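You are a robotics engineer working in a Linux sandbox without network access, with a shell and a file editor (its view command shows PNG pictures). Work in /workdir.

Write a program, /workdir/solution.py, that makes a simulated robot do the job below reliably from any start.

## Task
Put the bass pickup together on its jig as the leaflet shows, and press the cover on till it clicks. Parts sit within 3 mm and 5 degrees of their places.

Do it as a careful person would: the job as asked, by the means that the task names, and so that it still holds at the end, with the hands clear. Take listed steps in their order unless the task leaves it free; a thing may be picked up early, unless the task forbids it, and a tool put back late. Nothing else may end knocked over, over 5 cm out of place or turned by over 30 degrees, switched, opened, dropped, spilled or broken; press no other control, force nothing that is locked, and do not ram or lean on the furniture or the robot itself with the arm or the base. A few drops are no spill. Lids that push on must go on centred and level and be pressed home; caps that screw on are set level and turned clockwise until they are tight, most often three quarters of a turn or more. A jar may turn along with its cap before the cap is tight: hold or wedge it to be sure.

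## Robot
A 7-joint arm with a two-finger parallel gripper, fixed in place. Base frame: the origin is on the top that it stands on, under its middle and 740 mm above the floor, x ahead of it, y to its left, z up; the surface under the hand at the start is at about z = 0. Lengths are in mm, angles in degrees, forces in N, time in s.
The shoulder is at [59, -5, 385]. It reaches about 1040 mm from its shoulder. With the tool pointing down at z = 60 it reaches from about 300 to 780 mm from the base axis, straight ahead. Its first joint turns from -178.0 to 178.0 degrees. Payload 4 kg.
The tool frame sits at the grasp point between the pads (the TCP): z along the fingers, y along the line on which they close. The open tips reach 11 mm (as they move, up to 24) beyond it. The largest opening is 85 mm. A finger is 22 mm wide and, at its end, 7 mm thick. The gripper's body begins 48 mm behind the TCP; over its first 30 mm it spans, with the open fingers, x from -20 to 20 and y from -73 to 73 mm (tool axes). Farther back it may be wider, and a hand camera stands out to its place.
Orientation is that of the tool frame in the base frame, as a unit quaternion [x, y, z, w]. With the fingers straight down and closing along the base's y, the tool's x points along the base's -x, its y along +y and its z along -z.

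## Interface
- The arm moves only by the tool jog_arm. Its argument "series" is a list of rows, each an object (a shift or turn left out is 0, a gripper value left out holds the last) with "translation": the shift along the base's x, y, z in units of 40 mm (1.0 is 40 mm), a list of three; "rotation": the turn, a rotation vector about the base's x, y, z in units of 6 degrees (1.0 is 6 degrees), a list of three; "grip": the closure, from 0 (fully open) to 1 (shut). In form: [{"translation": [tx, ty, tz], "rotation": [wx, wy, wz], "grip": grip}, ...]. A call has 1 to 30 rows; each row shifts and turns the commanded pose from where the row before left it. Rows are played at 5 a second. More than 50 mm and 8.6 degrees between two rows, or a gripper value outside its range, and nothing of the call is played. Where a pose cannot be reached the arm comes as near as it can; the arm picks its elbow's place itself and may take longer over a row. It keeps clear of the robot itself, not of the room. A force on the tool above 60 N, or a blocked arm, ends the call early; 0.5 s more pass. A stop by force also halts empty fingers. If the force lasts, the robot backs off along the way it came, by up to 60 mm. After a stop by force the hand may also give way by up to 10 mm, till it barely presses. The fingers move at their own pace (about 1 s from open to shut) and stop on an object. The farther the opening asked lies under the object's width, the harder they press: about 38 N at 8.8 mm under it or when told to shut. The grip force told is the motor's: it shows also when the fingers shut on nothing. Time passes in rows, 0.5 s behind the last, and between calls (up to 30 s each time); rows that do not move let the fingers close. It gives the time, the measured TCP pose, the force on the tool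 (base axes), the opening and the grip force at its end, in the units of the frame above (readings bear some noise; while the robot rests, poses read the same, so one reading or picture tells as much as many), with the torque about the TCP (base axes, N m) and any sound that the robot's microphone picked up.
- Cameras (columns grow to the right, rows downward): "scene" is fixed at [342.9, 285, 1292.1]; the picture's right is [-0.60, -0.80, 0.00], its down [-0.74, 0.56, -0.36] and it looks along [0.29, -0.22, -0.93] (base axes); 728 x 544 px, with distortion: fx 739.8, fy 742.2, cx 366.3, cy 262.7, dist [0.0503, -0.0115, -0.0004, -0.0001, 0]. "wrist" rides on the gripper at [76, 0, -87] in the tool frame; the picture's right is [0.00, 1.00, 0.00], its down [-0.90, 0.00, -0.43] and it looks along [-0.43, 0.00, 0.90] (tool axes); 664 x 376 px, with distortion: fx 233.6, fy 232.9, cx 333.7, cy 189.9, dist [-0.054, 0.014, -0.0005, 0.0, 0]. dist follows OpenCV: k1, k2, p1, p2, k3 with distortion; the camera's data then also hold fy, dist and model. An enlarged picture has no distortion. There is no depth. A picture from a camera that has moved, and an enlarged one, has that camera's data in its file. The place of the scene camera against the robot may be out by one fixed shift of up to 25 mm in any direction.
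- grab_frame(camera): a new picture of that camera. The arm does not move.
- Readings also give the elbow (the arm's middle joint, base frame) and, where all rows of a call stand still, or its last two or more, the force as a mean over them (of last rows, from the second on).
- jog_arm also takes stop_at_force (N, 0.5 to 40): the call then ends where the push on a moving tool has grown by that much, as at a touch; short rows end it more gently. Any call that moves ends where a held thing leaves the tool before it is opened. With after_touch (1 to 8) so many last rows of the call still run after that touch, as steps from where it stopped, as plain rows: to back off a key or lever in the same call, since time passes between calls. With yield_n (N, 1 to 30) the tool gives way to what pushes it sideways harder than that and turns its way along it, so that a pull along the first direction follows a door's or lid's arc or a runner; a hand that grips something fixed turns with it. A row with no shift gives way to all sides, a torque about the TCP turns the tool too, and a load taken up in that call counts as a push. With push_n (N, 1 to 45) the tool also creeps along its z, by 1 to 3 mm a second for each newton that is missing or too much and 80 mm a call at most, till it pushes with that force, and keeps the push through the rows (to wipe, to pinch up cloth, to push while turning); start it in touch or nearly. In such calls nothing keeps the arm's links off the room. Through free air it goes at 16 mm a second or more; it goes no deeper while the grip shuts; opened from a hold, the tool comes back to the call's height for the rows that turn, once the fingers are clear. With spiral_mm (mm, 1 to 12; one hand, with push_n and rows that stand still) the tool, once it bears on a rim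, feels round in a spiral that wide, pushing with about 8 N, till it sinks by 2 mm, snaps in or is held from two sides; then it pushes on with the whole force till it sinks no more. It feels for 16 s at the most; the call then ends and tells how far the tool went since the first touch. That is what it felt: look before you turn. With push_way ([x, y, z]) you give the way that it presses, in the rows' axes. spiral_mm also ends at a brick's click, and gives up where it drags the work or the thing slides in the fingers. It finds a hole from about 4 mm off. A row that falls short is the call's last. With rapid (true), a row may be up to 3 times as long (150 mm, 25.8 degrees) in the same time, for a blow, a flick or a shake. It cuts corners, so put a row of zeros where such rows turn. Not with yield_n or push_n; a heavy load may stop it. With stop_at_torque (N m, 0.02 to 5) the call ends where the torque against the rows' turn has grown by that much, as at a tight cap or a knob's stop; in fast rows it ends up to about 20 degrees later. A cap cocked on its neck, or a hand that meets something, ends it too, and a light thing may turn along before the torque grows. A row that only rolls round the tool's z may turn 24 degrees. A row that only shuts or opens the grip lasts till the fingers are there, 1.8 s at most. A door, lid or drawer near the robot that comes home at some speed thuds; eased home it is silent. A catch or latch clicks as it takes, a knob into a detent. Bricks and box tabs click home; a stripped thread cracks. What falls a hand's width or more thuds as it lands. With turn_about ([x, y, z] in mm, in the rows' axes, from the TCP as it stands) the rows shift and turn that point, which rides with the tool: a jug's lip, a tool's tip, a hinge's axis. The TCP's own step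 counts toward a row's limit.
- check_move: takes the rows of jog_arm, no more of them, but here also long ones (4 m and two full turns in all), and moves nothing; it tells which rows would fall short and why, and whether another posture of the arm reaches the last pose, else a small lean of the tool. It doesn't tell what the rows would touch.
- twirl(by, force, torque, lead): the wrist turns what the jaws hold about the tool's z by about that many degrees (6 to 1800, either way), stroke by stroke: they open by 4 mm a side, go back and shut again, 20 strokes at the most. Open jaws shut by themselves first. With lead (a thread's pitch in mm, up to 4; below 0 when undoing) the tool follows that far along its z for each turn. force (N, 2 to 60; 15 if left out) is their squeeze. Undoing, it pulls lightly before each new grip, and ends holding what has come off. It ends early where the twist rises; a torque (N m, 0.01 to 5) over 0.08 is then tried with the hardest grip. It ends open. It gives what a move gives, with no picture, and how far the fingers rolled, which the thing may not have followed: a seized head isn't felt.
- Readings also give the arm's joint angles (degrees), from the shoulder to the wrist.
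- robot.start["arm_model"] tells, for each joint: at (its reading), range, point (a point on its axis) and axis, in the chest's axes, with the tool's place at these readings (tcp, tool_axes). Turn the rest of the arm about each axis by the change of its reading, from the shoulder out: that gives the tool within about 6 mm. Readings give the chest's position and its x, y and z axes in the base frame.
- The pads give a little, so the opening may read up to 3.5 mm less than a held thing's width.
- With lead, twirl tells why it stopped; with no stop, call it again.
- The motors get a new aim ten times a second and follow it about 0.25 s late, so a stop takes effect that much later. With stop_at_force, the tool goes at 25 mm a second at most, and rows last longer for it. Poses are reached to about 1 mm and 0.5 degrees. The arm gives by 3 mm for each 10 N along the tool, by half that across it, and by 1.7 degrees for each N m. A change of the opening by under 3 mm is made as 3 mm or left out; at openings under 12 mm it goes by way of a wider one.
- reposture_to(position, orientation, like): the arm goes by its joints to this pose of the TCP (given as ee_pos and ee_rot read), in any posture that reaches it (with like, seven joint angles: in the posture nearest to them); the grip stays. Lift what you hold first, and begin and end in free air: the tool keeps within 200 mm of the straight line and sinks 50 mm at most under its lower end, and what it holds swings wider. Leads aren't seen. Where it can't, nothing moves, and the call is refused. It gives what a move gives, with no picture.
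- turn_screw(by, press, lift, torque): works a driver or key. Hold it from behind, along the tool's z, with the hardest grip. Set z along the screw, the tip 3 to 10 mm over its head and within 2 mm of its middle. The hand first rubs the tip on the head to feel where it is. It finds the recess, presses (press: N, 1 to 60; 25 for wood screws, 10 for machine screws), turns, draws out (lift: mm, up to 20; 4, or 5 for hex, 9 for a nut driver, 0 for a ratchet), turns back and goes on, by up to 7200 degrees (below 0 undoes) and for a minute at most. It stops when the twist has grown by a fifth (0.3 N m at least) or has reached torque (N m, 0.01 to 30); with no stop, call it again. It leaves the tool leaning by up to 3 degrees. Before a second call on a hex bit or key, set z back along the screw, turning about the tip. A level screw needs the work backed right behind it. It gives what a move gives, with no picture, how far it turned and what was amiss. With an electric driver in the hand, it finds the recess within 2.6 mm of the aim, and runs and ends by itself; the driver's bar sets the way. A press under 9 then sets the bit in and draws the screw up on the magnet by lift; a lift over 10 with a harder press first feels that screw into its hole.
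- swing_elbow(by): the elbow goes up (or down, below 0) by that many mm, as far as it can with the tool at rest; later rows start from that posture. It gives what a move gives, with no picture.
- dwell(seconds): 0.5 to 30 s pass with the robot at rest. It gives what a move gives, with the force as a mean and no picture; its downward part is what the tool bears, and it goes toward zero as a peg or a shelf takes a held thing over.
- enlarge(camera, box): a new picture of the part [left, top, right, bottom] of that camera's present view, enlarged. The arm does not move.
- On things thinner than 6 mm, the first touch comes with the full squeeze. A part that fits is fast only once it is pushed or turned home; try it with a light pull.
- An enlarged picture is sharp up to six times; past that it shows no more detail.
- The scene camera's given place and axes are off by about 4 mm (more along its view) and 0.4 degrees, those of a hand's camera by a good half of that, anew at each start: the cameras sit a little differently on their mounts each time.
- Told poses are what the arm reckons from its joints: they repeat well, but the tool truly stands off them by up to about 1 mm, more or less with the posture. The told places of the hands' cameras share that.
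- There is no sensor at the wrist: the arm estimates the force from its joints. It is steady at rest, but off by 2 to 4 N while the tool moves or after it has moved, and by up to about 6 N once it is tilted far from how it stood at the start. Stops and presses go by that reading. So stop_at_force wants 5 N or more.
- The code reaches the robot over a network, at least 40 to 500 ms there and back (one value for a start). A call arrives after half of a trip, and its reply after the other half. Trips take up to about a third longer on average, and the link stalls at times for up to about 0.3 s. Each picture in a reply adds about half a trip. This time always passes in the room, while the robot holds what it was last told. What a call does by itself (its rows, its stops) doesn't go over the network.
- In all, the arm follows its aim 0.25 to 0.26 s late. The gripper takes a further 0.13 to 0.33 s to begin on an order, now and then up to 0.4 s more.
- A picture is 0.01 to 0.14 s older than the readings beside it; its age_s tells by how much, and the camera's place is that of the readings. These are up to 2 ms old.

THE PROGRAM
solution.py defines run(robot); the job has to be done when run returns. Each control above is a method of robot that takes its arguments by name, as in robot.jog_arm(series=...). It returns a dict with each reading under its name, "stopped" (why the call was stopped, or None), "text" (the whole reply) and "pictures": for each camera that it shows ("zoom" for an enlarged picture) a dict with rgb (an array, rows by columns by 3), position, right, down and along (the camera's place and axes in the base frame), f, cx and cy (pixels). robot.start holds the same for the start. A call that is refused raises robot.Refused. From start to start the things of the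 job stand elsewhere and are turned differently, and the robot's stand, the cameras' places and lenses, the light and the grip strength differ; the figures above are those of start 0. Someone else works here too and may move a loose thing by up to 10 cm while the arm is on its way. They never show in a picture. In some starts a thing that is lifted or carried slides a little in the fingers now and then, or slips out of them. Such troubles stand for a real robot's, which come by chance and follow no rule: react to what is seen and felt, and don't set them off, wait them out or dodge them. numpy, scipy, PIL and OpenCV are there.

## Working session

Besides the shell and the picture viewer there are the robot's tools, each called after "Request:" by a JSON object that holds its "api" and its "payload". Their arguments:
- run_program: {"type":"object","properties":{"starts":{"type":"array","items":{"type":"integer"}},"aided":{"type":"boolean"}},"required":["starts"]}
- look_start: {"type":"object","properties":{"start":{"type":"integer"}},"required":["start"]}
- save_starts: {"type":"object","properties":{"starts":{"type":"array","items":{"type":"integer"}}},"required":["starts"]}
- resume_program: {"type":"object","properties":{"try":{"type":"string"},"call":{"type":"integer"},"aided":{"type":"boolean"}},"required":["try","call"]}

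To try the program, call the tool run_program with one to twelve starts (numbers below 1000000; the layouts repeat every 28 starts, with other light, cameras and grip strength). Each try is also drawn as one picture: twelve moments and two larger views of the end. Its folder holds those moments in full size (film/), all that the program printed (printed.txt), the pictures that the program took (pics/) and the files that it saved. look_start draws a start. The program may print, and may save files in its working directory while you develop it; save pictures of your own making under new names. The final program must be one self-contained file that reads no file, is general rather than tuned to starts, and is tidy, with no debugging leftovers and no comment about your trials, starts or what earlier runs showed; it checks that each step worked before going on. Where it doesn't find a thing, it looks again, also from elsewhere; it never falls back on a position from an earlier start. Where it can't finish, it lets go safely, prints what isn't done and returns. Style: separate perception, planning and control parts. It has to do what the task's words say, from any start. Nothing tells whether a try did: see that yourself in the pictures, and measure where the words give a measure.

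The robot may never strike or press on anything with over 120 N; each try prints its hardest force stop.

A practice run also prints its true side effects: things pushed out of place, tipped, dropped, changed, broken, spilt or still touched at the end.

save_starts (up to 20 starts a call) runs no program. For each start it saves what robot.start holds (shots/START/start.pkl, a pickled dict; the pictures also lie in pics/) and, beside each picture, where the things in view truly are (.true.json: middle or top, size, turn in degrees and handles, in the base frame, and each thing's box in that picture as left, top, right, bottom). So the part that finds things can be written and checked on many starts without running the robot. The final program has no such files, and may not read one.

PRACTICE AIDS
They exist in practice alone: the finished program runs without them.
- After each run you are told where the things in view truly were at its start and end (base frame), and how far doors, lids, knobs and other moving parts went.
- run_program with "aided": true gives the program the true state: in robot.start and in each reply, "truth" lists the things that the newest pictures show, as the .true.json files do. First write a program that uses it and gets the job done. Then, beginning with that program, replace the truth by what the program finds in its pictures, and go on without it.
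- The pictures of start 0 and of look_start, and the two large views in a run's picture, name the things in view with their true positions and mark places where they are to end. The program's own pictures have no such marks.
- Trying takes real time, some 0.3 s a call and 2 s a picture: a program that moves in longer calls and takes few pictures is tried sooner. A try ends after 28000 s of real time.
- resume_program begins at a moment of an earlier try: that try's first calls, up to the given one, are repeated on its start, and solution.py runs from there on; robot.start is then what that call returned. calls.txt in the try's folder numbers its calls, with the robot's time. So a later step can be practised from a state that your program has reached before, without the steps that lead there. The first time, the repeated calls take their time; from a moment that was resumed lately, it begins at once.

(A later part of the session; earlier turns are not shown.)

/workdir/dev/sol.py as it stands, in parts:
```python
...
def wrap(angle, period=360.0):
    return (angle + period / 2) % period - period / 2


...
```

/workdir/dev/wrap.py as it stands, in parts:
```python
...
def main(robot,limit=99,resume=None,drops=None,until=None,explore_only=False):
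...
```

```bash
cd /workdir; cut -c1-220 runs/047_start62/log.txt
```

```text
  1    0 ===== base plate on the jig
  1    0 PRINT base plate on the jig: there is no way to take a base plate
 19  249 survey mat 248 jig(644,-91,0 t0 m0.95) leaf(684,-209,1 t62 m0.95) part(839,15,0 t0 m0.64) dril(463,74,0 t0 m0.60) base(678,-31,-2 t1 m0.81) coil(634,36,-2 t4 m0.77) cove(423,-66,0 t1 m0.82) ferr(839,68,13 t0 m1.
 20  249 choose coil grip 1 end None cost 2.4 open 46 polar [574.   4.  29.  66.  -4.   0.]
 26  264 look_again coil [633.9  36.5  -0.4] y70 t0.0 m0.88 | e[-1.1 -0.5 -0.6] y0 t0 [0.0, 14.0] mv 2.3
 35  275 feel -0.2 off [-0.1 -0.1] F [-0.9, -0.2, 1.5]
 37  277 shut gap 31.8 force 37.6
 43  289 feel 4.6 off [1.2 0.2] F [-1.0, -1.4, 0.6]
 43  289 park [541.   6.  31.  -0.   0.  -0.]
 57  305 search [598.  58.   6.] -> 
 58  305 choose base plate grip DRAG [-0. 21.  0.] end None cost 0.0 open 0 polar [619.  -3.  28.   3.   2.  -0.]
 64  317 look_again base plate [677.6 -31.3  -0.7] y0 t0.0 m0.90 | e[-1.4 -1.3 -6.7] y0 t0 [0.0, 17.0] mv 1.7
 66  320 shut gap 0.0 force 27.5
 70  325 feel 4.1 off [ 0.6 -0.3] F [-0.7, 0.1, 0.6]
 71  330 wipe want [-0.1 21.   0. ] went [ 0.4 20.3 -0.1] F [0.5, -2.7, 4.1]
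 83  345 search [678. -31.   2.] -> base plate [679.  -17.1  -1.1] y0 t0.0 m0.77 | e[-1.  -1.1 -7.1] y0 t0 [0.0, 17.0]
 84  345 choose base plate grip 0 end 0 cost 0.0 open 17 polar [619.  -2.  25.   2.  -0.  -0.]
 90  371 look_again base plate [678.7 -16.6  -0.4] y0 t0.0 m0.92 | e[-1.3 -0.6 -6.4] y0 t0 [0.0, 17.0] mv 0.9
 96  379 feel 0.2 off [-0.2 -0.2] F [1.6, -1.0, 0.0]
 98  381 shut gap 12.9 force 38.6
102  385 look_at_hold m0.87 d[-0.3  0.  -0. ] r[-0.  0.  0.] | exy [-1.4  0.2] foot 36.8 vs [37.0, 54.0] t0
106  390 lower 0.2 at [0.42 0.51 0.22] r[ 0.1 -0.1  0.1]
117  404 inspect m0.86 [ 0.57 -0.03 -0.01] r[-0. -0.  0.]
117  404 check True pla[20, 37]
```

```bash
cd /workdir; cat > solution.py <<'E'
import sys; sys.path.insert(0,'/workdir/dev')
import wrap, numpy as np
def run(robot):
    rng=np.random.default_rng(int(abs(robot.start['ee_pos'][0])*10))
    t=[s.title for s in wrap.STEPS]
    pick=[t[0],t[1+rng.integers(2)],t[3],t[4+rng.integers(4)],t[8]]
    drops={k:[float(rng.uniform(.62,.9))] for k in pick}
    wrap.main(robot, limit=22, drops=drops)
E
cat dev/summ.sh
```

```text
#!/bin/bash
# summary of logged runs with a prefix
for d in /workdir/runs/$1*; do echo "## $(basename $d) $(grep -c 'check True' $d/log.txt) ok; end: $(grep 'check ' $d/log.txt | tail -1 | sed 's/.*check //' | tr -d ' ' | cut -c1-130)"; grep -E "DRAG|PRINT|search|GONE|check False|park|REFUSED|EVENT|Error|survey" $d/log.txt | grep -v -E "heard: snap|held thing left" | awk '!(/survey/ && n++==0)' | cut -c1-${2:-170}; done
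```

Request:
{"api": "run_program", "payload": {"starts": [112,113,114,115,116,117], "aided": true}}

```text
start 112: the simulator could not run this start; take another

start 113: the program ran to its end; ended at 2728 s after 1393 calls; force stops 0; side effects: none; picture: runs/048_start113/film.png
truly, at the start (base frame, mm): pickup base plate middle [688.0, -176.0, 18.0], turned 99.0 degrees; ferrite bar middle [670.0, -53.0, 18.0], turned -149.0 degrees; ferrite bar middle [649.0, -19.0, 18.0], turned -149.0 degrees; pole piece middle [314.0, -49.0, 13.0], turned -49.0 degrees; pole piece middle [364.0, -188.0, 13.0], turned 168.0 degrees; pole piece middle [415.0, -13.0, 13.0], turned -135.0 degrees; pole piece middle [501.0, -53.0, 13.0], turned 91.0 degrees; wound coil middle [447.0, 59.0, 7.0], turned 0.0 degrees; pickup cover middle [243.0, -189.0, 12.0], turned -104.0 degrees; leaflet middle [522.0, -398.0, 133.0], turned -175.0 degrees; drilled block middle [315.0, 25.0, 7.0], turned 180.0 degrees; parts rest middle [678.0, -66.0, 8.0], turned -149.0 degrees
truly, at the end (base frame, mm): pickup base plate middle [495.0, -140.0, 29.0], turned 180.0 degrees; ferrite bar middle [496.0, -152.0, 26.0], turned 180.0 degrees; ferrite bar middle [496.0, -128.0, 26.0], turned -1.0 degrees; pole piece middle [505.0, -140.0, 35.0], turned -35.0 degrees; pole piece middle [467.0, -140.0, 35.0], turned -170.0 degrees; pole piece middle [486.0, -140.0, 35.0], turned -124.0 degrees; pole piece middle [524.0, -140.0, 35.0], turned 98.0 degrees; wound coil middle [496.0, -140.0, 37.0], turned 0.0 degrees; pickup cover middle [476.0, -214.0, 12.0], turned -13.0 degrees; drilled block middle [315.0, 25.0, 7.0], turned 180.0 degrees; parts rest middle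 [678.0, -66.0, 8.0], turned -149.0 degrees
base plate on the jig: DROPPED
base plate on the jig: the part slipped out of the fingers
ferrite bar 1: DROPPED
ferrite bar 2: the part slipped out of the fingers
coil on its posts: DROPPED
coil on its posts: the fingers did not close well on the coil
pole piece 1: DROPPED
cover pressed on: DROPPED
cover pressed on: there is no way to take a cover
cover pressed on: there is no way to take a cover
cover pressed on: there is no way to take a cover
cover pressed on: there is no way to take a cover
cover pressed on: there is no way to take a cover
cover pressed on: there is no way to take a cover
cover pressed on: there is no way to take a cover
cover pressed on: there is no way to take a cover
cover pressed on: there is no way to take a cover
cover pressed on: there is no way to take a cover
cover pressed on: there is no way to take a cover
Stopped: cover pressed on failed again and again. Not done: cover pressed on.

start 114: the program ran to its end; ended at 1080 s after 728 calls; force stops 0; side effects: none; picture: runs/048_start114/film.png
truly, at the start (base frame, mm): pickup base plate middle [688.0, 2.0, 9.0], turned 128.0 degrees; ferrite bar middle [835.0, 26.0, 18.0], turned -174.0 degrees; ferrite bar middle [831.0, 66.0, 18.0], turned -174.0 degrees; pole piece middle [393.0, 28.0, 13.0], turned -28.0 degrees; pole piece middle [556.0, 66.0, 13.0], turned -69.0 degrees; pole piece middle [509.0, -192.0, 13.0], turned -126.0 degrees; pole piece middle [421.0, -208.0, 13.0], turned 153.0 degrees; wound coil middle [584.0, -36.0, 7.0], turned 167.0 degrees; pickup cover middle [383.0, -119.0, 12.0], turned 170.0 degrees; leaflet middle [684.0, -345.0, 133.0], turned -174.0 degrees
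truly, at the end (base frame, mm): pickup base plate middle [645.0, -140.0, 29.0], turned 180.0 degrees; pole piece middle [674.0, -140.0, 35.0], turned 120.0 degrees; pole piece middle [655.0, -140.0, 35.0], turned -73.0 degrees; pole piece middle [635.0, -140.0, 35.0], turned -102.0 degrees; pole piece middle [616.0, -140.0, 35.0], turned -158.0 degrees; wound coil middle [645.0, -140.0, 37.0], turned -180.0 degrees; pickup cover middle [645.0, -140.0, 34.0], turned 180.0 degrees; leaflet middle [684.0, -345.0, 133.0], turned -174.0 degrees; parts rest middle [837.0, 11.0, 8.0], turned -174.0 degrees; drilled block middle [482.0, 58.0, 7.0], turned 173.0 degrees
base plate on the jig: DROPPED
ferrite bar 1: DROPPED
coil on its posts: DROPPED
pole piece 2: DROPPED
cover pressed on: DROPPED

start 115: the simulator could not run this start; take another

start 116: the program ran to its end; ended at 1460 s after 904 calls; force stops 0; side effects: none; picture: runs/048_start116/film.png
truly, at the start (base frame, mm): pickup base plate middle [411.0, 466.0, 9.0], turned -49.0 degrees; ferrite bar middle [584.0, 615.0, 18.0], turned -134.0 degrees; ferrite bar middle [555.0, 643.0, 18.0], turned -134.0 degrees; pole piece middle [505.0, 531.0, 13.0], turned -147.0 degrees; pole piece middle [323.0, 118.0, 13.0], turned 125.0 degrees; pole piece middle [227.0, 290.0, 13.0], turned -138.0 degrees; pole piece middle [319.0, 179.0, 13.0], turned 142.0 degrees; wound coil middle [354.0, 255.0, 7.0], turned 10.0 degrees; pickup cover middle [460.0, 197.0, 12.0], turned 9.0 degrees; leaflet middle [668.0, 135.0, 133.0], turned -140.0 degrees; drilled block middle [311.0, 346.0, 7.0], turned -135.0 degrees
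truly, at the end (base frame, mm): pickup base plate middle [555.0, 357.0, 29.0], turned -135.0 degrees; pole piece middle [548.0, 351.0, 35.0], turned -147.0 degrees; pole piece middle [561.0, 364.0, 35.0], turned 146.0 degrees; pole piece middle [534.0, 337.0, 35.0], turned -146.0 degrees; pole piece middle [575.0, 378.0, 35.0], turned 100.0 degrees; wound coil middle [554.0, 358.0, 37.0], turned 45.0 degrees; pickup cover middle [555.0, 357.0, 34.0], turned 45.0 degrees; leaflet middle [668.0, 135.0, 133.0], turned -140.0 degrees; parts rest middle [594.0, 605.0, 8.0], turned -134.0 degrees; drilled block middle [311.0, 346.0, 7.0], turned -135.0 degrees
base plate on the jig: DROPPED
ferrite bar 1: DROPPED
ferrite bar 1: the fingers did not close well on the ferrite bar
coil on its posts: DROPPED
pole piece 2: DROPPED
cover pressed on: DROPPED

start 117: the program ran to its end; ended at 2081 s after 1101 calls; force stops 0; side effects: none; picture: runs/048_start117/film.png
truly, at the start (base frame, mm): pickup base plate middle [400.0, -419.0, 9.0], turned 54.0 degrees; ferrite bar middle [491.0, -486.0, 18.0], turned 136.0 degrees; ferrite bar middle [519.0, -457.0, 18.0], turned 136.0 degrees; pole piece middle [295.0, -399.0, 13.0], turned 143.0 degrees; pole piece middle [168.0, -214.0, 13.0], turned -28.0 degrees; pole piece middle [461.0, -347.0, 13.0], turned 126.0 degrees; pole piece middle [124.0, -239.0, 13.0], turned 160.0 degrees; wound coil middle [326.0, -330.0, 7.0], turned -43.0 degrees; pickup cover middle [25.0, -280.0, 12.0], turned -46.0 degrees; drilled block middle [240.0, -205.0, 7.0], turned 135.0 degrees
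truly, at the end (base frame, mm): pickup base plate middle [252.0, -449.0, 29.0], turned 135.0 degrees; ferrite bar middle [260.0, -441.0, 26.0], turned 135.0 degrees; ferrite bar middle [244.0, -458.0, 26.0], turned -45.0 degrees; pole piece middle [245.0, -442.0, 35.0], turned 11.0 degrees; pole piece middle [259.0, -456.0, 35.0], turned -11.0 degrees; pole piece middle [232.0, -429.0, 35.0], turned -22.0 degrees; pole piece middle [272.0, -469.0, 35.0], turned -168.0 degrees; wound coil middle [252.0, -449.0, 37.0], turned -45.0 degrees; pickup cover middle [132.0, -402.0, 16.0], turned -142.0 degrees; parts rest middle [480.0, -496.0, 8.0], turned 136.0 degrees
base plate on the jig: DROPPED
ferrite bar 2: DROPPED
ferrite bar 2: the fingers did not close well on the ferrite bar
coil on its posts: DROPPED
pole piece 1: the part slipped out of the fingers
pole piece 4: DROPPED
cover pressed on: DROPPED
cover pressed on: a pose was out of reach
cover pressed on: there is no way to take a cover
cover pressed on: there is no way to take a cover
cover pressed on: there is no way to take a cover
cover pressed on: there is no way to take a cover
cover pressed on: there is no way to take a cover
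cover pressed on: there is no way to take a cover
cover pressed on: there is no way to take a cover
cover pressed on: there is no way to take a cover
cover pressed on: there is no way to take a cover
cover pressed on: there is no way to take a cover
Stopped: cover pressed on failed again and again. Not done: cover pressed on.
```

```bash
cd /workdir; for r in 113 117; do echo "## $r"; awk '/===== cover/{f=1} f' runs/048_start$r/log.txt | cut -c1-330 | head -22; done
```

```text
## 113
869 1552 ===== cover pressed on
871 1554 choose cover grip 0 end -180 cost 0.3 open 62 polar [263. -46.  30. -58.   0.   0.]
876 1566 look_again cover [ 242.6 -189.1    0.5] y76 t0.0 m0.94 | e[-0.4 -0.1  0.7] y-0 t0 [0.0, 24.0] mv 1.1
882 1574 feel 0.3 off [-0.2 -0. ] F [-0.9, 0.2, 0.0]
884 1577 shut gap 42.9 force 39.4
890 1589 PRINT cover pressed on: DROPPED
903 1607 inspect m0.33 [-1.    0.07  0.08] r[-0.  -0.   0.1]
903 1607 check False pla[20, 37] bar[22, 30] bar[22, 30] pie[22, 48] pie[22, 48] pie[22, 48] pie[22, 48] coi[30, 44]
948 1703 survey mat 171 jig(496,-139,0 t0 m0.97) base(495,-140,20 t0 m0.00) ferr(496,-152,22 t0 m0.00) ferr(496,-128,22 t0 m0.00) coil(496,-139,30 t0 m0.00) pole(467,-139,22 t0 m0.00) pole(486,-139,22 t0 m0.00) pole(505,-139,22 t0 m0.00) pole(524,-139,22 t0 m0.00) leaf(514,-302,1 t62 m0.94) part(678,-65,0 t0 m0.86) dril(316,26,0
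948 1703 search [ 502. -137.   75.] -> 
949 1712 PRINT cover pressed on: there is no way to take a cover
988 1798 survey mat 171 jig(496,-139,0 t0 m0.97) base(495,-140,20 t0 m0.00) ferr(496,-152,22 t0 m0.00) ferr(496,-128,22 t0 m0.00) coil(496,-139,30 t0 m0.00) pole(467,-139,22 t0 m0.00) pole(486,-139,22 t0 m0.00) pole(505,-139,22 t0 m0.00) pole(524,-139,22 t0 m0.00) leaf(514,-302,1 t62 m0.94) part(678,-65,0 t0 m0.86) dril(316,26,0
989 1808 PRINT cover pressed on: there is no way to take a cover
1028 1888 survey mat 171 jig(496,-139,0 t0 m0.97) base(495,-140,20 t0 m0.00) ferr(496,-152,22 t0 m0.00) ferr(496,-128,22 t0 m0.00) coil(496,-139,30 t0 m0.00) pole(467,-139,22 t0 m0.00) pole(486,-139,22 t0 m0.00) pole(505,-139,22 t0 m0.00) pole(524,-139,22 t0 m0.00) leaf(514,-302,1 t62 m0.94) part(678,-65,0 t0 m0.86) dril(316,26,
1029 1895 PRINT cover pressed on: there is no way to take a cover
1068 1982 survey mat 171 jig(496,-139,0 t0 m0.97) base(495,-140,20 t0 m0.00) ferr(496,-152,22 t0 m0.00) ferr(496,-128,22 t0 m0.00) coil(496,-139,30 t0 m0.00) pole(467,-139,22 t0 m0.00) pole(486,-139,22 t0 m0.00) pole(505,-139,22 t0 m0.00) pole(524,-139,22 t0 m0.00) leaf(514,-302,1 t62 m0.94) part(678,-65,0 t0 m0.86) dril(316,26,
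1069 1991 PRINT cover pressed on: there is no way to take a cover
1108 2072 survey mat 171 jig(496,-139,0 t0 m0.97) base(495,-140,20 t0 m0.00) ferr(496,-152,22 t0 m0.00) ferr(496,-128,22 t0 m0.00) coil(496,-139,30 t0 m0.00) pole(467,-139,22 t0 m0.00) pole(486,-139,22 t0 m0.00) pole(505,-139,22 t0 m0.00) pole(524,-139,22 t0 m0.00) leaf(514,-302,1 t62 m0.94) part(678,-65,0 t0 m0.86) dril(316,26,
1109 2080 PRINT cover pressed on: there is no way to take a cover
1148 2168 survey mat 171 jig(496,-139,0 t0 m0.97) base(495,-140,20 t0 m0.00) ferr(496,-152,22 t0 m0.00) ferr(496,-128,22 t0 m0.00) coil(496,-139,30 t0 m0.00) pole(467,-139,22 t0 m0.00) pole(486,-139,22 t0 m0.00) pole(505,-139,22 t0 m0.00) pole(524,-139,22 t0 m0.00) leaf(514,-302,1 t62 m0.94) part(678,-65,0 t0 m0.86) dril(316,26,
1149 2177 PRINT cover pressed on: there is no way to take a cover
1188 2256 survey mat 171 jig(496,-139,0 t0 m0.97) base(495,-140,20 t0 m0.00) ferr(496,-152,22 t0 m0.00) ferr(496,-128,22 t0 m0.00) coil(496,-139,30 t0 m0.00) pole(467,-139,22 t0 m0.00) pole(486,-139,22 t0 m0.00) pole(505,-139,22 t0 m0.00) pole(524,-139,22 t0 m0.00) leaf(514,-302,1 t62 m0.94) part(678,-65,0 t0 m0.86) dril(316,26,
## 117
730 1274 ===== cover pressed on
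731 1274 choose cover grip 0 end 0 cost 0.2 open 62 polar [281. -97.  30.  51.  -0.  -0.]
737 1288 look_again cover [  25.1 -279.2    0.2] y134 t0.0 m0.96 | e[0.1 0.8 0.4] y0 t0 [0.0, 24.0] mv 1.4
743 1296 feel 0.4 off [-0.9  0.1] F [0.7, 1.1, -0.2]
745 1298 shut gap 42.8 force 35.1
750 1306 PRINT cover pressed on: DROPPED
764 1324 search [ 172. -419.   71.] -> cover [ 155.5 -415.1   10.6] y119 t28.7 m0.91 | e[0.4 0.1 0.3] y-0 t29 [0.0, 42.0]
765 1324 choose cover grip 1 end None cost 13.4 open 56 polar [383. -81.  44.  13.  22.  24.]
770 1346 look_again cover [ 155.6 -414.6   11. ] y119 t30.2 m0.98 | e[0.2 0.4 0.5] y-0 t29 [0.0, 42.0] mv 0.6
776 1354 feel -0.2 off [-0.4  0.5] F [0.7, 0.8, 0.9]
778 1356 shut gap 43.6 force 34.8
780 1361 EVENT jog_arm None | [128.3, -363.6, 79.3] out of reach, approached as far as the arm can: row 13 (row 13: joint 4 at its end (1 is at the shou
780 1361 PRINT cover pressed on: a pose was out of reach
783 1364 EVENT jog_arm None | [128.3, -363.3, 94.1] out of reach, approached as far as the arm can: row 3 (row 3: joint 4 at its end (1 is at the should
822 1439 survey mat 164 jig(251,-448,0 t0 m0.99) base(251,-448,20 t0 m0.00) ferr(260,-440,22 t0 m0.00) ferr(243,-457,22 t0 m0.00) coil(251,-449,30 t0 m0.00) pole(271,-469,22 t0 m0.00) pole(258,-456,22 t0 m0.00) pole(244,-442,22 t0 m0.00) pole(231,-429,22 t0 m0.00) leaf(221,-529,1 t62 m0.92) part(478,-500,0 t0 m0.80) dril(241,-20
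822 1439 search [ 137. -413.   70.] -> 
822 1439 PRINT cover pressed on: there is no way to take a cover
850 1504 survey mat 164 jig(251,-448,0 t0 m0.99) base(251,-448,20 t0 m0.00) ferr(260,-440,22 t0 m0.00) ferr(243,-457,22 t0 m0.00) coil(251,-449,30 t0 m0.00) pole(271,-469,22 t0 m0.00) pole(258,-456,22 t0 m0.00) pole(244,-442,22 t0 m0.00) pole(231,-429,22 t0 m0.00) leaf(221,-529,1 t62 m0.92) part(478,-500,0 t0 m0.80) dril(241,-20
850 1504 PRINT cover pressed on: there is no way to take a cover
877 1563 survey mat 164 jig(251,-448,0 t0 m0.99) base(251,-448,20 t0 m0.00) ferr(260,-440,22 t0 m0.00) ferr(243,-457,22 t0 m0.00) coil(251,-449,30 t0 m0.00) pole(271,-469,22 t0 m0.00) pole(258,-456,22 t0 m0.00) pole(244,-442,22 t0 m0.00) pole(231,-429,22 t0 m0.00) leaf(221,-529,1 t62 m0.92) part(478,-500,0 t0 m0.80) dril(241,-20
877 1563 PRINT cover pressed on: there is no way to take a cover
905 1631 survey mat 165 jig(251,-448,0 t0 m0.99) base(251,-448,20 t0 m0.00) ferr(260,-440,22 t0 m0.00) ferr(243,-457,22 t0 m0.00) coil(251,-449,30 t0 m0.00) pole(271,-469,22 t0 m0.00) pole(258,-456,22 t0 m0.00) pole(244,-442,22 t0 m0.00) pole(231,-429,22 t0 m0.00) leaf(221,-529,1 t62 m0.92) part(478,-500,0 t0 m0.80) dril(241,-20
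```

View /workdir/runs/048_start117/film.png

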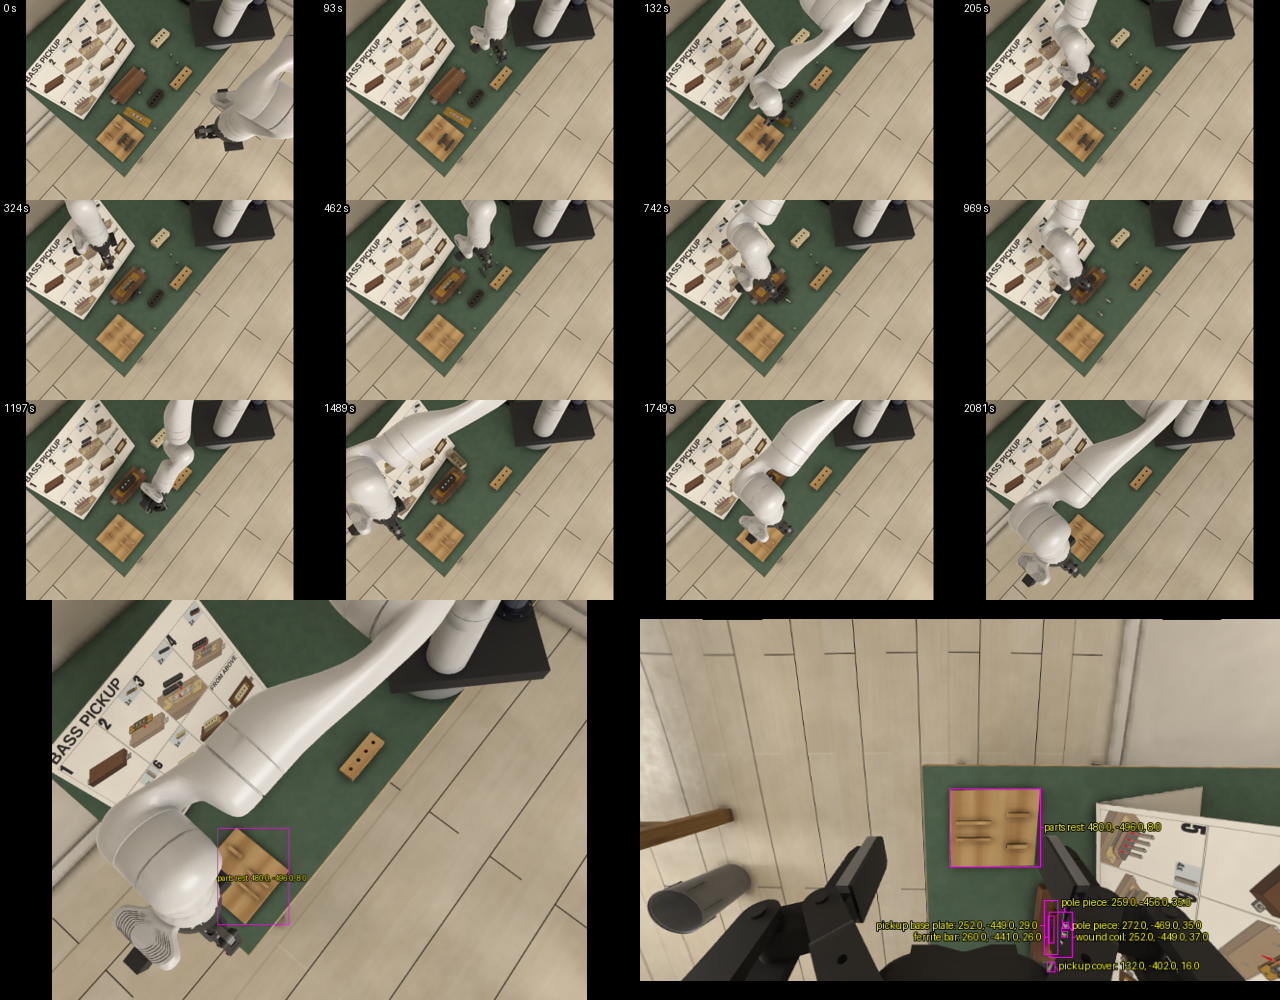

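```bash
cd /workdir; for r in 113 114 116 117; do ls -l --time-style=full-iso runs/048_start$r/{log.txt,mount.npy,film.png,rec.pkl} | awk '{print $6,$7,$9,$5}'; done; ls -ld --time-style=full-iso runs/048* runs/047* runs/045_start9[56]; df -h /workdir | tail -1; uptime
```

```text
1970-01-01 00:00:00.000000000 runs/048_start113/film.png 1292746
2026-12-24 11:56:40.005832763 runs/048_start113/log.txt 19065
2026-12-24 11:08:38.040567049 runs/048_start113/mount.npy 256
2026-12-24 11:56:49.193832350 runs/048_start113/rec.pkl 315247947
1970-01-01 00:00:00.000000000 runs/048_start114/film.png 1232825
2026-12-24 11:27:56.093910182 runs/048_start114/log.txt 12038
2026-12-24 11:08:33.639785895 runs/048_start114/mount.npy 256
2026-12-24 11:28:00.037910005 runs/048_start114/rec.pkl 143011796
1970-01-01 00:00:00.000000000 runs/048_start116/film.png 1257414
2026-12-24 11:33:36.353894901 runs/048_start116/log.txt 13772
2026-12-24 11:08:15.062386488 runs/048_start116/mount.npy 256
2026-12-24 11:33:41.573894667 runs/048_start116/rec.pkl 165345761
1970-01-01 00:00:00.000000000 runs/048_start117/film.png 1288818
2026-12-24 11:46:46.589859413 runs/048_start117/log.txt 16915
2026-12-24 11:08:17.305514864 runs/048_start117/mount.npy 256
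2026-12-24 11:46:54.761859046 runs/048_start117/rec.pkl 275395885
drwxr-xr-x 4 agent agent 4096 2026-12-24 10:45:18.974025019 +0000 runs/045_start95
drwxr-xr-x 4 agent agent 4096 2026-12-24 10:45:37.518024186 +0000 runs/045_start96
drwxr-xr-x 4 agent agent 4096 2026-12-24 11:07:01.337966532 +0000 runs/047_start62
drwxr-xr-x 4 agent agent 4096 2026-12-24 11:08:16.461963158 +0000 runs/048_start112
drwxr-xr-x 4 agent agent 4096 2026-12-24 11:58:06.113828896 +0000 runs/048_start113
drwxr-xr-x 4 agent agent 4096 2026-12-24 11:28:35.509908412 +0000 runs/048_start114
drwxr-xr-x 4 agent agent 4096 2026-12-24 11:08:13.197963304 +0000 runs/048_start115
drwxr-xr-x 4 agent agent 4096 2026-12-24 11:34:32.049892400 +0000 runs/048_start116
drwxr-xr-x 4 agent agent 4096 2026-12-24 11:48:01.345856055 +0000 runs/048_start117
/dev/vda        252G   13G   69G  16% /
 14:53:58 up 16:37,  0 users,  load average: 3.25, 4.95, 5.14
```

```bash
cd /workdir; ls -l --time-style=full-iso runs/048_start112 runs/048_start115 runs/045_start92; for r in 048_start112 048_start115 045_start92; do echo "## $r"; tail -5 runs/$r/log.txt | cut -c1-250; done; ps aux --sort=-%cpu | head -5
```

```text
runs/048_start112:
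total 164
-rw-r--r-- 1 agent agent  25594 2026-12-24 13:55:50.473511643 +0000 log.txt
-rw-r--r-- 1 agent agent    256 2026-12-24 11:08:16.468832449 +0000 mount.npy
drwxr-xr-x 2 agent agent 118784 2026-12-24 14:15:10.137459564 +0000 pics
-rw-r--r-- 1 agent agent    411 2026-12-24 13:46:43.649536201 +0000 printed.txt
-rw-r--r-- 1 agent agent    361 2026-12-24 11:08:04.094793174 +0000 solution.py

runs/048_start115:
total 188
-rw-r--r-- 1 agent agent  36414 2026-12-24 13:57:09.773508082 +0000 log.txt
-rw-r--r-- 1 agent agent    256 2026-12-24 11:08:13.202033807 +0000 mount.npy
drwxr-xr-x 2 agent agent 135168 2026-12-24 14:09:33.261474693 +0000 pics
-rw-r--r-- 1 agent agent    530 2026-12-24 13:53:07.185518976 +0000 printed.txt
-rw-r--r-- 1 agent agent    361 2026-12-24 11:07:59.052827070 +0000 solution.py
## 048_start112
2866 7781 look_again GONE coil [650.8 -93.9  28. ] y-0 t16.1 m0.53 | e[-4.9 52.9 17.5] y-5 t55 [0.0, 34.0]
2893 7870 survey mat 267 jig(645,-90,0 t0 m0.99) base(645,-90,20 t0 m0.00) ferr(646,-102,22 t0 m0.00) ferr(646,-78,22 t0 m0.00) leaf(660,-237,1 t62 m0.95) part(808,55,0 t0 m0.53) dril(466,75,0 t0 m0.89) coil(642,-92,21 t29 m0.56) cove(385,-135,0 t0 m
2893 7870 search [650. -92.  34.] -> coil [642.4 -92.3  21.2] y1 t29.2 m0.56 | e[-9.4 53.8 10.2] y-4 t55 [0.0, 34.0]
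2894 7870 choose coil grip 0 end 0 cost 5.7 open 52 polar [582.  -9.  59.  12.  -8. -28.]
2896 7877 look_again GONE coil [642.4 -92.3  21.2] y1 t29.2 m0.56 | e[-9.4 53.8 10.2] y-4 t55 [0.0, 34.0]
## 048_start115
3811 8159 search [595. -93.  57.] -> fallen pole piece [617.9 -93.1  43.8] y-29 t0.0 m0.47 | e[13.9 -9.1 12.8] y-35 t37 [21.0, 48.0]
3811 8159 PRINT pole piece 4: no pole piece stays where it is seen
3885 8330 survey mat 170 jig(592,-89,0 t0 m0.97) base(592,-89,20 t0 m0.00) ferr(593,-102,22 t0 m0.00) ferr(593,-78,22 t0 m0.00) coil(592,-90,30 t0 m0.00) pole(564,-89,22 t0 m0.00) pole(583,-89,22 t0 m0.00) pole(602,-88,22 t0 m0.00) leaf(551,-240,1 t6
3888 8330 choose fallen pole piece grip 1 end None cost 3.7 open 24 polar [571.  -8.  71.  36.   0.   0.]
3894 8344 look_again GONE fallen pole piece [624.4 -83.9  43.8] y28 t0.0 m0.39 | e[20.4  0.1 12.8] y22 t37 [21.0, 48.0]
## 045_start92
USER       PID %CPU %MEM    VSZ   RSS TTY      STAT START   TIME COMMAND
root        51  5.7  0.0      0     0 ?        S    Dec23  57:46 [kswapd0]
root         1  0.4  0.3  66792 14020 ?        S<Ll Dec23   4:37 /process_api --firecracker-init --addr 0.0.0.0:2024 --max-ws-buffer-size 32768 --block-local-connections --log-vsock-port 5002 --control-vsock-port 5001 --listen-vsock-port 2024 --tcp-readiness-only --auth-required
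root       353  0.1  0.0      0     0 ?        I<   Dec23   1:48 [kworker/1:1H-kblockd]ls: cannot access 'runs/045_start92': No such file or directory
tail: cannot open 'runs/045_start92/log.txt' for reading: No such file or directory
```

```bash
cd /workdir; for r in 112 115; do echo "## $r"; cat runs/048_start$r/printed.txt | uniq -c; done; awk '/===== coil/{f=1} f' runs/048_start112/log.txt | grep -v survey | cut -c1-200 | head -24; echo; awk '/===== pole piece 4/{f=1} f' runs/048_start115/log.txt | grep -v survey| cut -c1-200 | head -30
```

```text
## 112
      1 base plate on the jig: DROPPED
      1 ferrite bar 2: DROPPED
      2 ferrite bar 2: the fingers did not close well on the ferrite bar
      1 coil on its posts: DROPPED
      4 coil on its posts: no coil stays where it is seen
## 115
      1 base plate on the jig: DROPPED
      1 ferrite bar 1: DROPPED
      1 coil on its posts: DROPPED
      1 pole piece 1: DROPPED
      1 pole piece 3: no pole piece stays where it is seen
      2 pole piece 4: no pole piece stays where it is seen
      1 pole piece 4: there is no way to take a pole piece
      1 pole piece 4: no pole piece stays where it is seen
      1 pole piece 4: the fingers did not close well on the fallen pole piece
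      1 pole piece 4: there is no way to take a pole piece
      1 pole piece 4: no pole piece stays where it is seen
420  687 ===== coil on its posts
421  687 choose coil grip 0 end 0 cost 0.5 open 52 polar [512.   5.  24.  73.   0.  -0.]
427  701 look_again coil [569.5  40.    0.8] y77 t0.0 m0.86 | e[0.5 0.  0.6] y0 t0 [0.0, 14.0] mv 1.4
433  709 feel -0.6 off [0.2 0.3] F [-0.6, -1.0, 0.8]
435  711 shut gap 32.1 force 40.9
440  722 PRINT coil on its posts: DROPPED
451  736 inspect m0.29 [ 0.23 -0.29 -0.14] r[ 0.  -0.   0.1]
451  736 check False pla[20, 37] bar[22, 30] bar[22, 30]
526  959 search [ 656. -116.   65.] -> coil [642.5 -92.8  23.4] y2 t32.0 m0.60 | e[-9.2 53.6 12.1] y-3 t55 [0.0, 34.0]
527  959 choose coil grip 0 end 0 cost 4.8 open 52 polar [582.  -9.  63.  14. -10. -25.]
531  967 look_again GONE coil [642.5 -92.8  23.4] y2 t32.0 m0.60 | e[-9.2 53.6 12.1] y-3 t55 [0.0, 34.0]
614 1222 search [646. -91.  29.] -> coil [650.1 -93.   25.7] y-1 t11.8 m0.49 | e[-5.7 53.2 15.4] y-6 t55 [0.0, 34.0]
615 1222 choose coil grip 0 end 0 cost 6.7 open 52 polar [619.  -8.  59.   6. -10.   2.]
621 1233 look_again GONE coil [650.1 -93.   25.7] y-1 t11.8 m0.49 | e[-5.7 53.2 15.4] y-6 t55 [0.0, 34.0]
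710 1486 search [649. -92.  32.] -> coil [641.8 -91.3  27.7] y4 t36.0 m0.60 | e[-9.3 54.1 16.2] y-1 t55 [0.0, 34.0]
711 1486 choose coil grip 0 end 0 cost 3.7 open 52 polar [581.  -9.  65.  13.  -1. -26.]
713 1493 look_again GONE coil [641.8 -91.3  27.7] y4 t36.0 m0.60 | e[-9.3 54.1 16.2] y-1 t55 [0.0, 34.0]
807 1798 search [646. -91.  33.] -> coil [663.7 -89.7  37. ] y1 t21.2 m0.51 | e[ 8.6 52.9 26.3] y-4 t55 [0.0, 34.0]
808 1798 choose coil grip 0 end 0 cost 2.0 open 52 polar [611.  -9.  65.  11.  21.   2.]
814 1810 look_again GONE coil [663.7 -89.7  37. ] y1 t21.2 m0.51 | e[ 8.6 52.9 26.3] y-4 t55 [0.0, 34.0]
897 2088 search [664. -92.  43.] -> coil [670.  -93.4  30.5] y-0 t15.4 m0.50 | e[14.  53.1 20.1] y-5 t55 [0.0, 34.0]
898 2088 choose coil grip 0 end 0 cost 2.0 open 52 polar [636.  -8.  58.   7. -13.   8.]
904 2098 look_again GONE coil [670.  -93.4  30.5] y-0 t15.4 m0.50 | e[14.  53.1 20.1] y-5 t55 [0.0, 34.0]
984 2311 search [669. -92.  37.] -> coil [640.9 -89.5  26.3] y4 t38.3 m0.57 | e[-9.9 55.  14.6] y-1 t55 [0.0, 34.0]

1411 2861 ===== pole piece 4
1412 2861 choose fallen pole piece grip 0 end None cost 6.2 open 24 polar [524.  -4.  46. -21.   0. -27.]
1418 2874 look_again GONE fallen pole piece [572.4 -36.1  20.1] y-26 t0.0 m0.45 | e[ 10.4 -10.1  20.1] y-1 t90 [-2.0, 10.0]
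1484 3026 search [572. -36.  24.] -> pole piece [595.  -84.4  43.7] y-0 t0.0 m0.63 | e[-9.   4.6 21.7] y-11 t0 [22.0, 48.0]
1485 3026 choose pole piece grip 0 end 15 cost 0.0 open 26 polar [542.  -9.  82.  -6.   0.  -0.]
1491 3040 look_again fallen pole piece [594.1 -96.5  54.7] y-39 t46.0 m0.42 | e[ 6.9 -5.7 22.5] y-84 t0 [22.0, 48.0] mv 16.4
1492 3040 choose fallen pole piece grip 0 end None cost 0.3 open 24 polar [534. -10.  81. -29.  -0.  16.]
1498 3053 look_again GONE fallen pole piece [594.1 -96.5  54.7] y-39 t46.0 m0.63 | e[ 6.9 -5.7 22.5] y-84 t0 [22.0, 48.0]
1513 3084 search [592. -95.  57.] -> fallen pole piece [625.8 -91.4  43.7] y-23 t0.0 m0.55 | e[21.8 -2.4 12.7] y-34 t0 [22.0, 48.0]
1514 3084 choose fallen pole piece grip 1 end None cost 3.6 open 24 polar [573.  -9.  70. -14.   0.   0.]
1520 3096 look_again GONE fallen pole piece [625.8 -91.4  43.7] y-23 t0.0 m0.55 | e[21.8 -2.4 12.7] y-34 t0 [22.0, 48.0]
1606 3285 search [626. -91.  48.] -> pole piece [611.7 -89.4  43.6] y-0 t0.0 m0.64 | e[ 7.7 -0.4 21.6] y-11 t0 [22.0, 48.0]
1607 3285 choose pole piece grip 0 end 15 cost 0.0 open 26 polar [559.  -9.  82.  -6.   0.  -0.]
1613 3299 look_again GONE pole piece [611.7 -89.4  43.6] y-0 t0.0 m0.64 | e[ 7.7 -0.4 21.6] y-11 t0 [22.0, 48.0]
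1631 3334 search [612. -89.  57.] -> fallen pole piece [626.5 -91.8  43.7] y-22 t0.0 m0.60 | e[22.5 -2.8 12.7] y-33 t0 [22.0, 48.0]
1632 3334 choose fallen pole piece grip 1 end None cost 3.6 open 24 polar [574.  -9.  70. -13.   0.   0.]
1638 3346 look_again GONE fallen pole piece [626.5 -91.8  43.7] y-22 t0.0 m0.60 | e[22.5 -2.8 12.7] y-33 t0 [22.0, 48.0]
1658 3360 search [626. -92.  48.] -> pole piece [598.5 -91.9  43.7] y-0 t0.0 m0.65 | e[-5.5 -2.9 21.7] y-11 t0 [22.0, 48.0]
1658 3360 PRINT pole piece 4: no pole piece stays where it is seen
1725 3529 choose pole piece grip 0 end 15 cost 0.0 open 26 polar [562.  -9.  82.  -6.   0.  -0.]
1731 3541 look_again GONE pole piece [614.7 -91.3  43.7] y-0 t0.0 m0.72 | e[10.7 -2.3 21.7] y-11 t0 [22.0, 48.0]
1746 3572 search [615. -91.  57.] -> fallen pole piece [627.1 -94.   43.7] y-21 t0.0 m0.64 | e[23.1 -5.  12.7] y-32 t0 [22.0, 48.0]
1747 3572 choose fallen pole piece grip 1 end None cost 3.6 open 24 polar [575.  -9.  70. -11.   0.   0.]
1753 3584 look_again GONE fallen pole piece [627.1 -94.   43.7] y-21 t0.0 m0.64 | e[23.1 -5.  12.7] y-32 t0 [22.0, 48.0]
1852 3804 search [627. -94.  48.] -> 
1853 3804 choose fallen pole piece grip 0 end None cost 2.1 open 24 polar [423.   7.  40. -49.  -0. -30.]
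1859 3821 look_again GONE fallen pole piece [470.5  59.1  13.7] y-42 t0.0 m0.31 | e[-91.5  85.1  13.7] y-17 t90 [-2.0, 10.0]
1924 3953 search [471.  59.  18.] -> 
1925 3953 choose pole piece grip 0 end 15 cost 0.0 open 26 polar [562.  -9.  82.  -6.   0.   0.]
1931 3970 look_again fallen pole piece [613.9 -94.9  56. ] y-32 t49.5 m0.32 | e[ 7.3 -4.3 23.6] y-43 t0 [22.0, 48.0] mv 16.4
```

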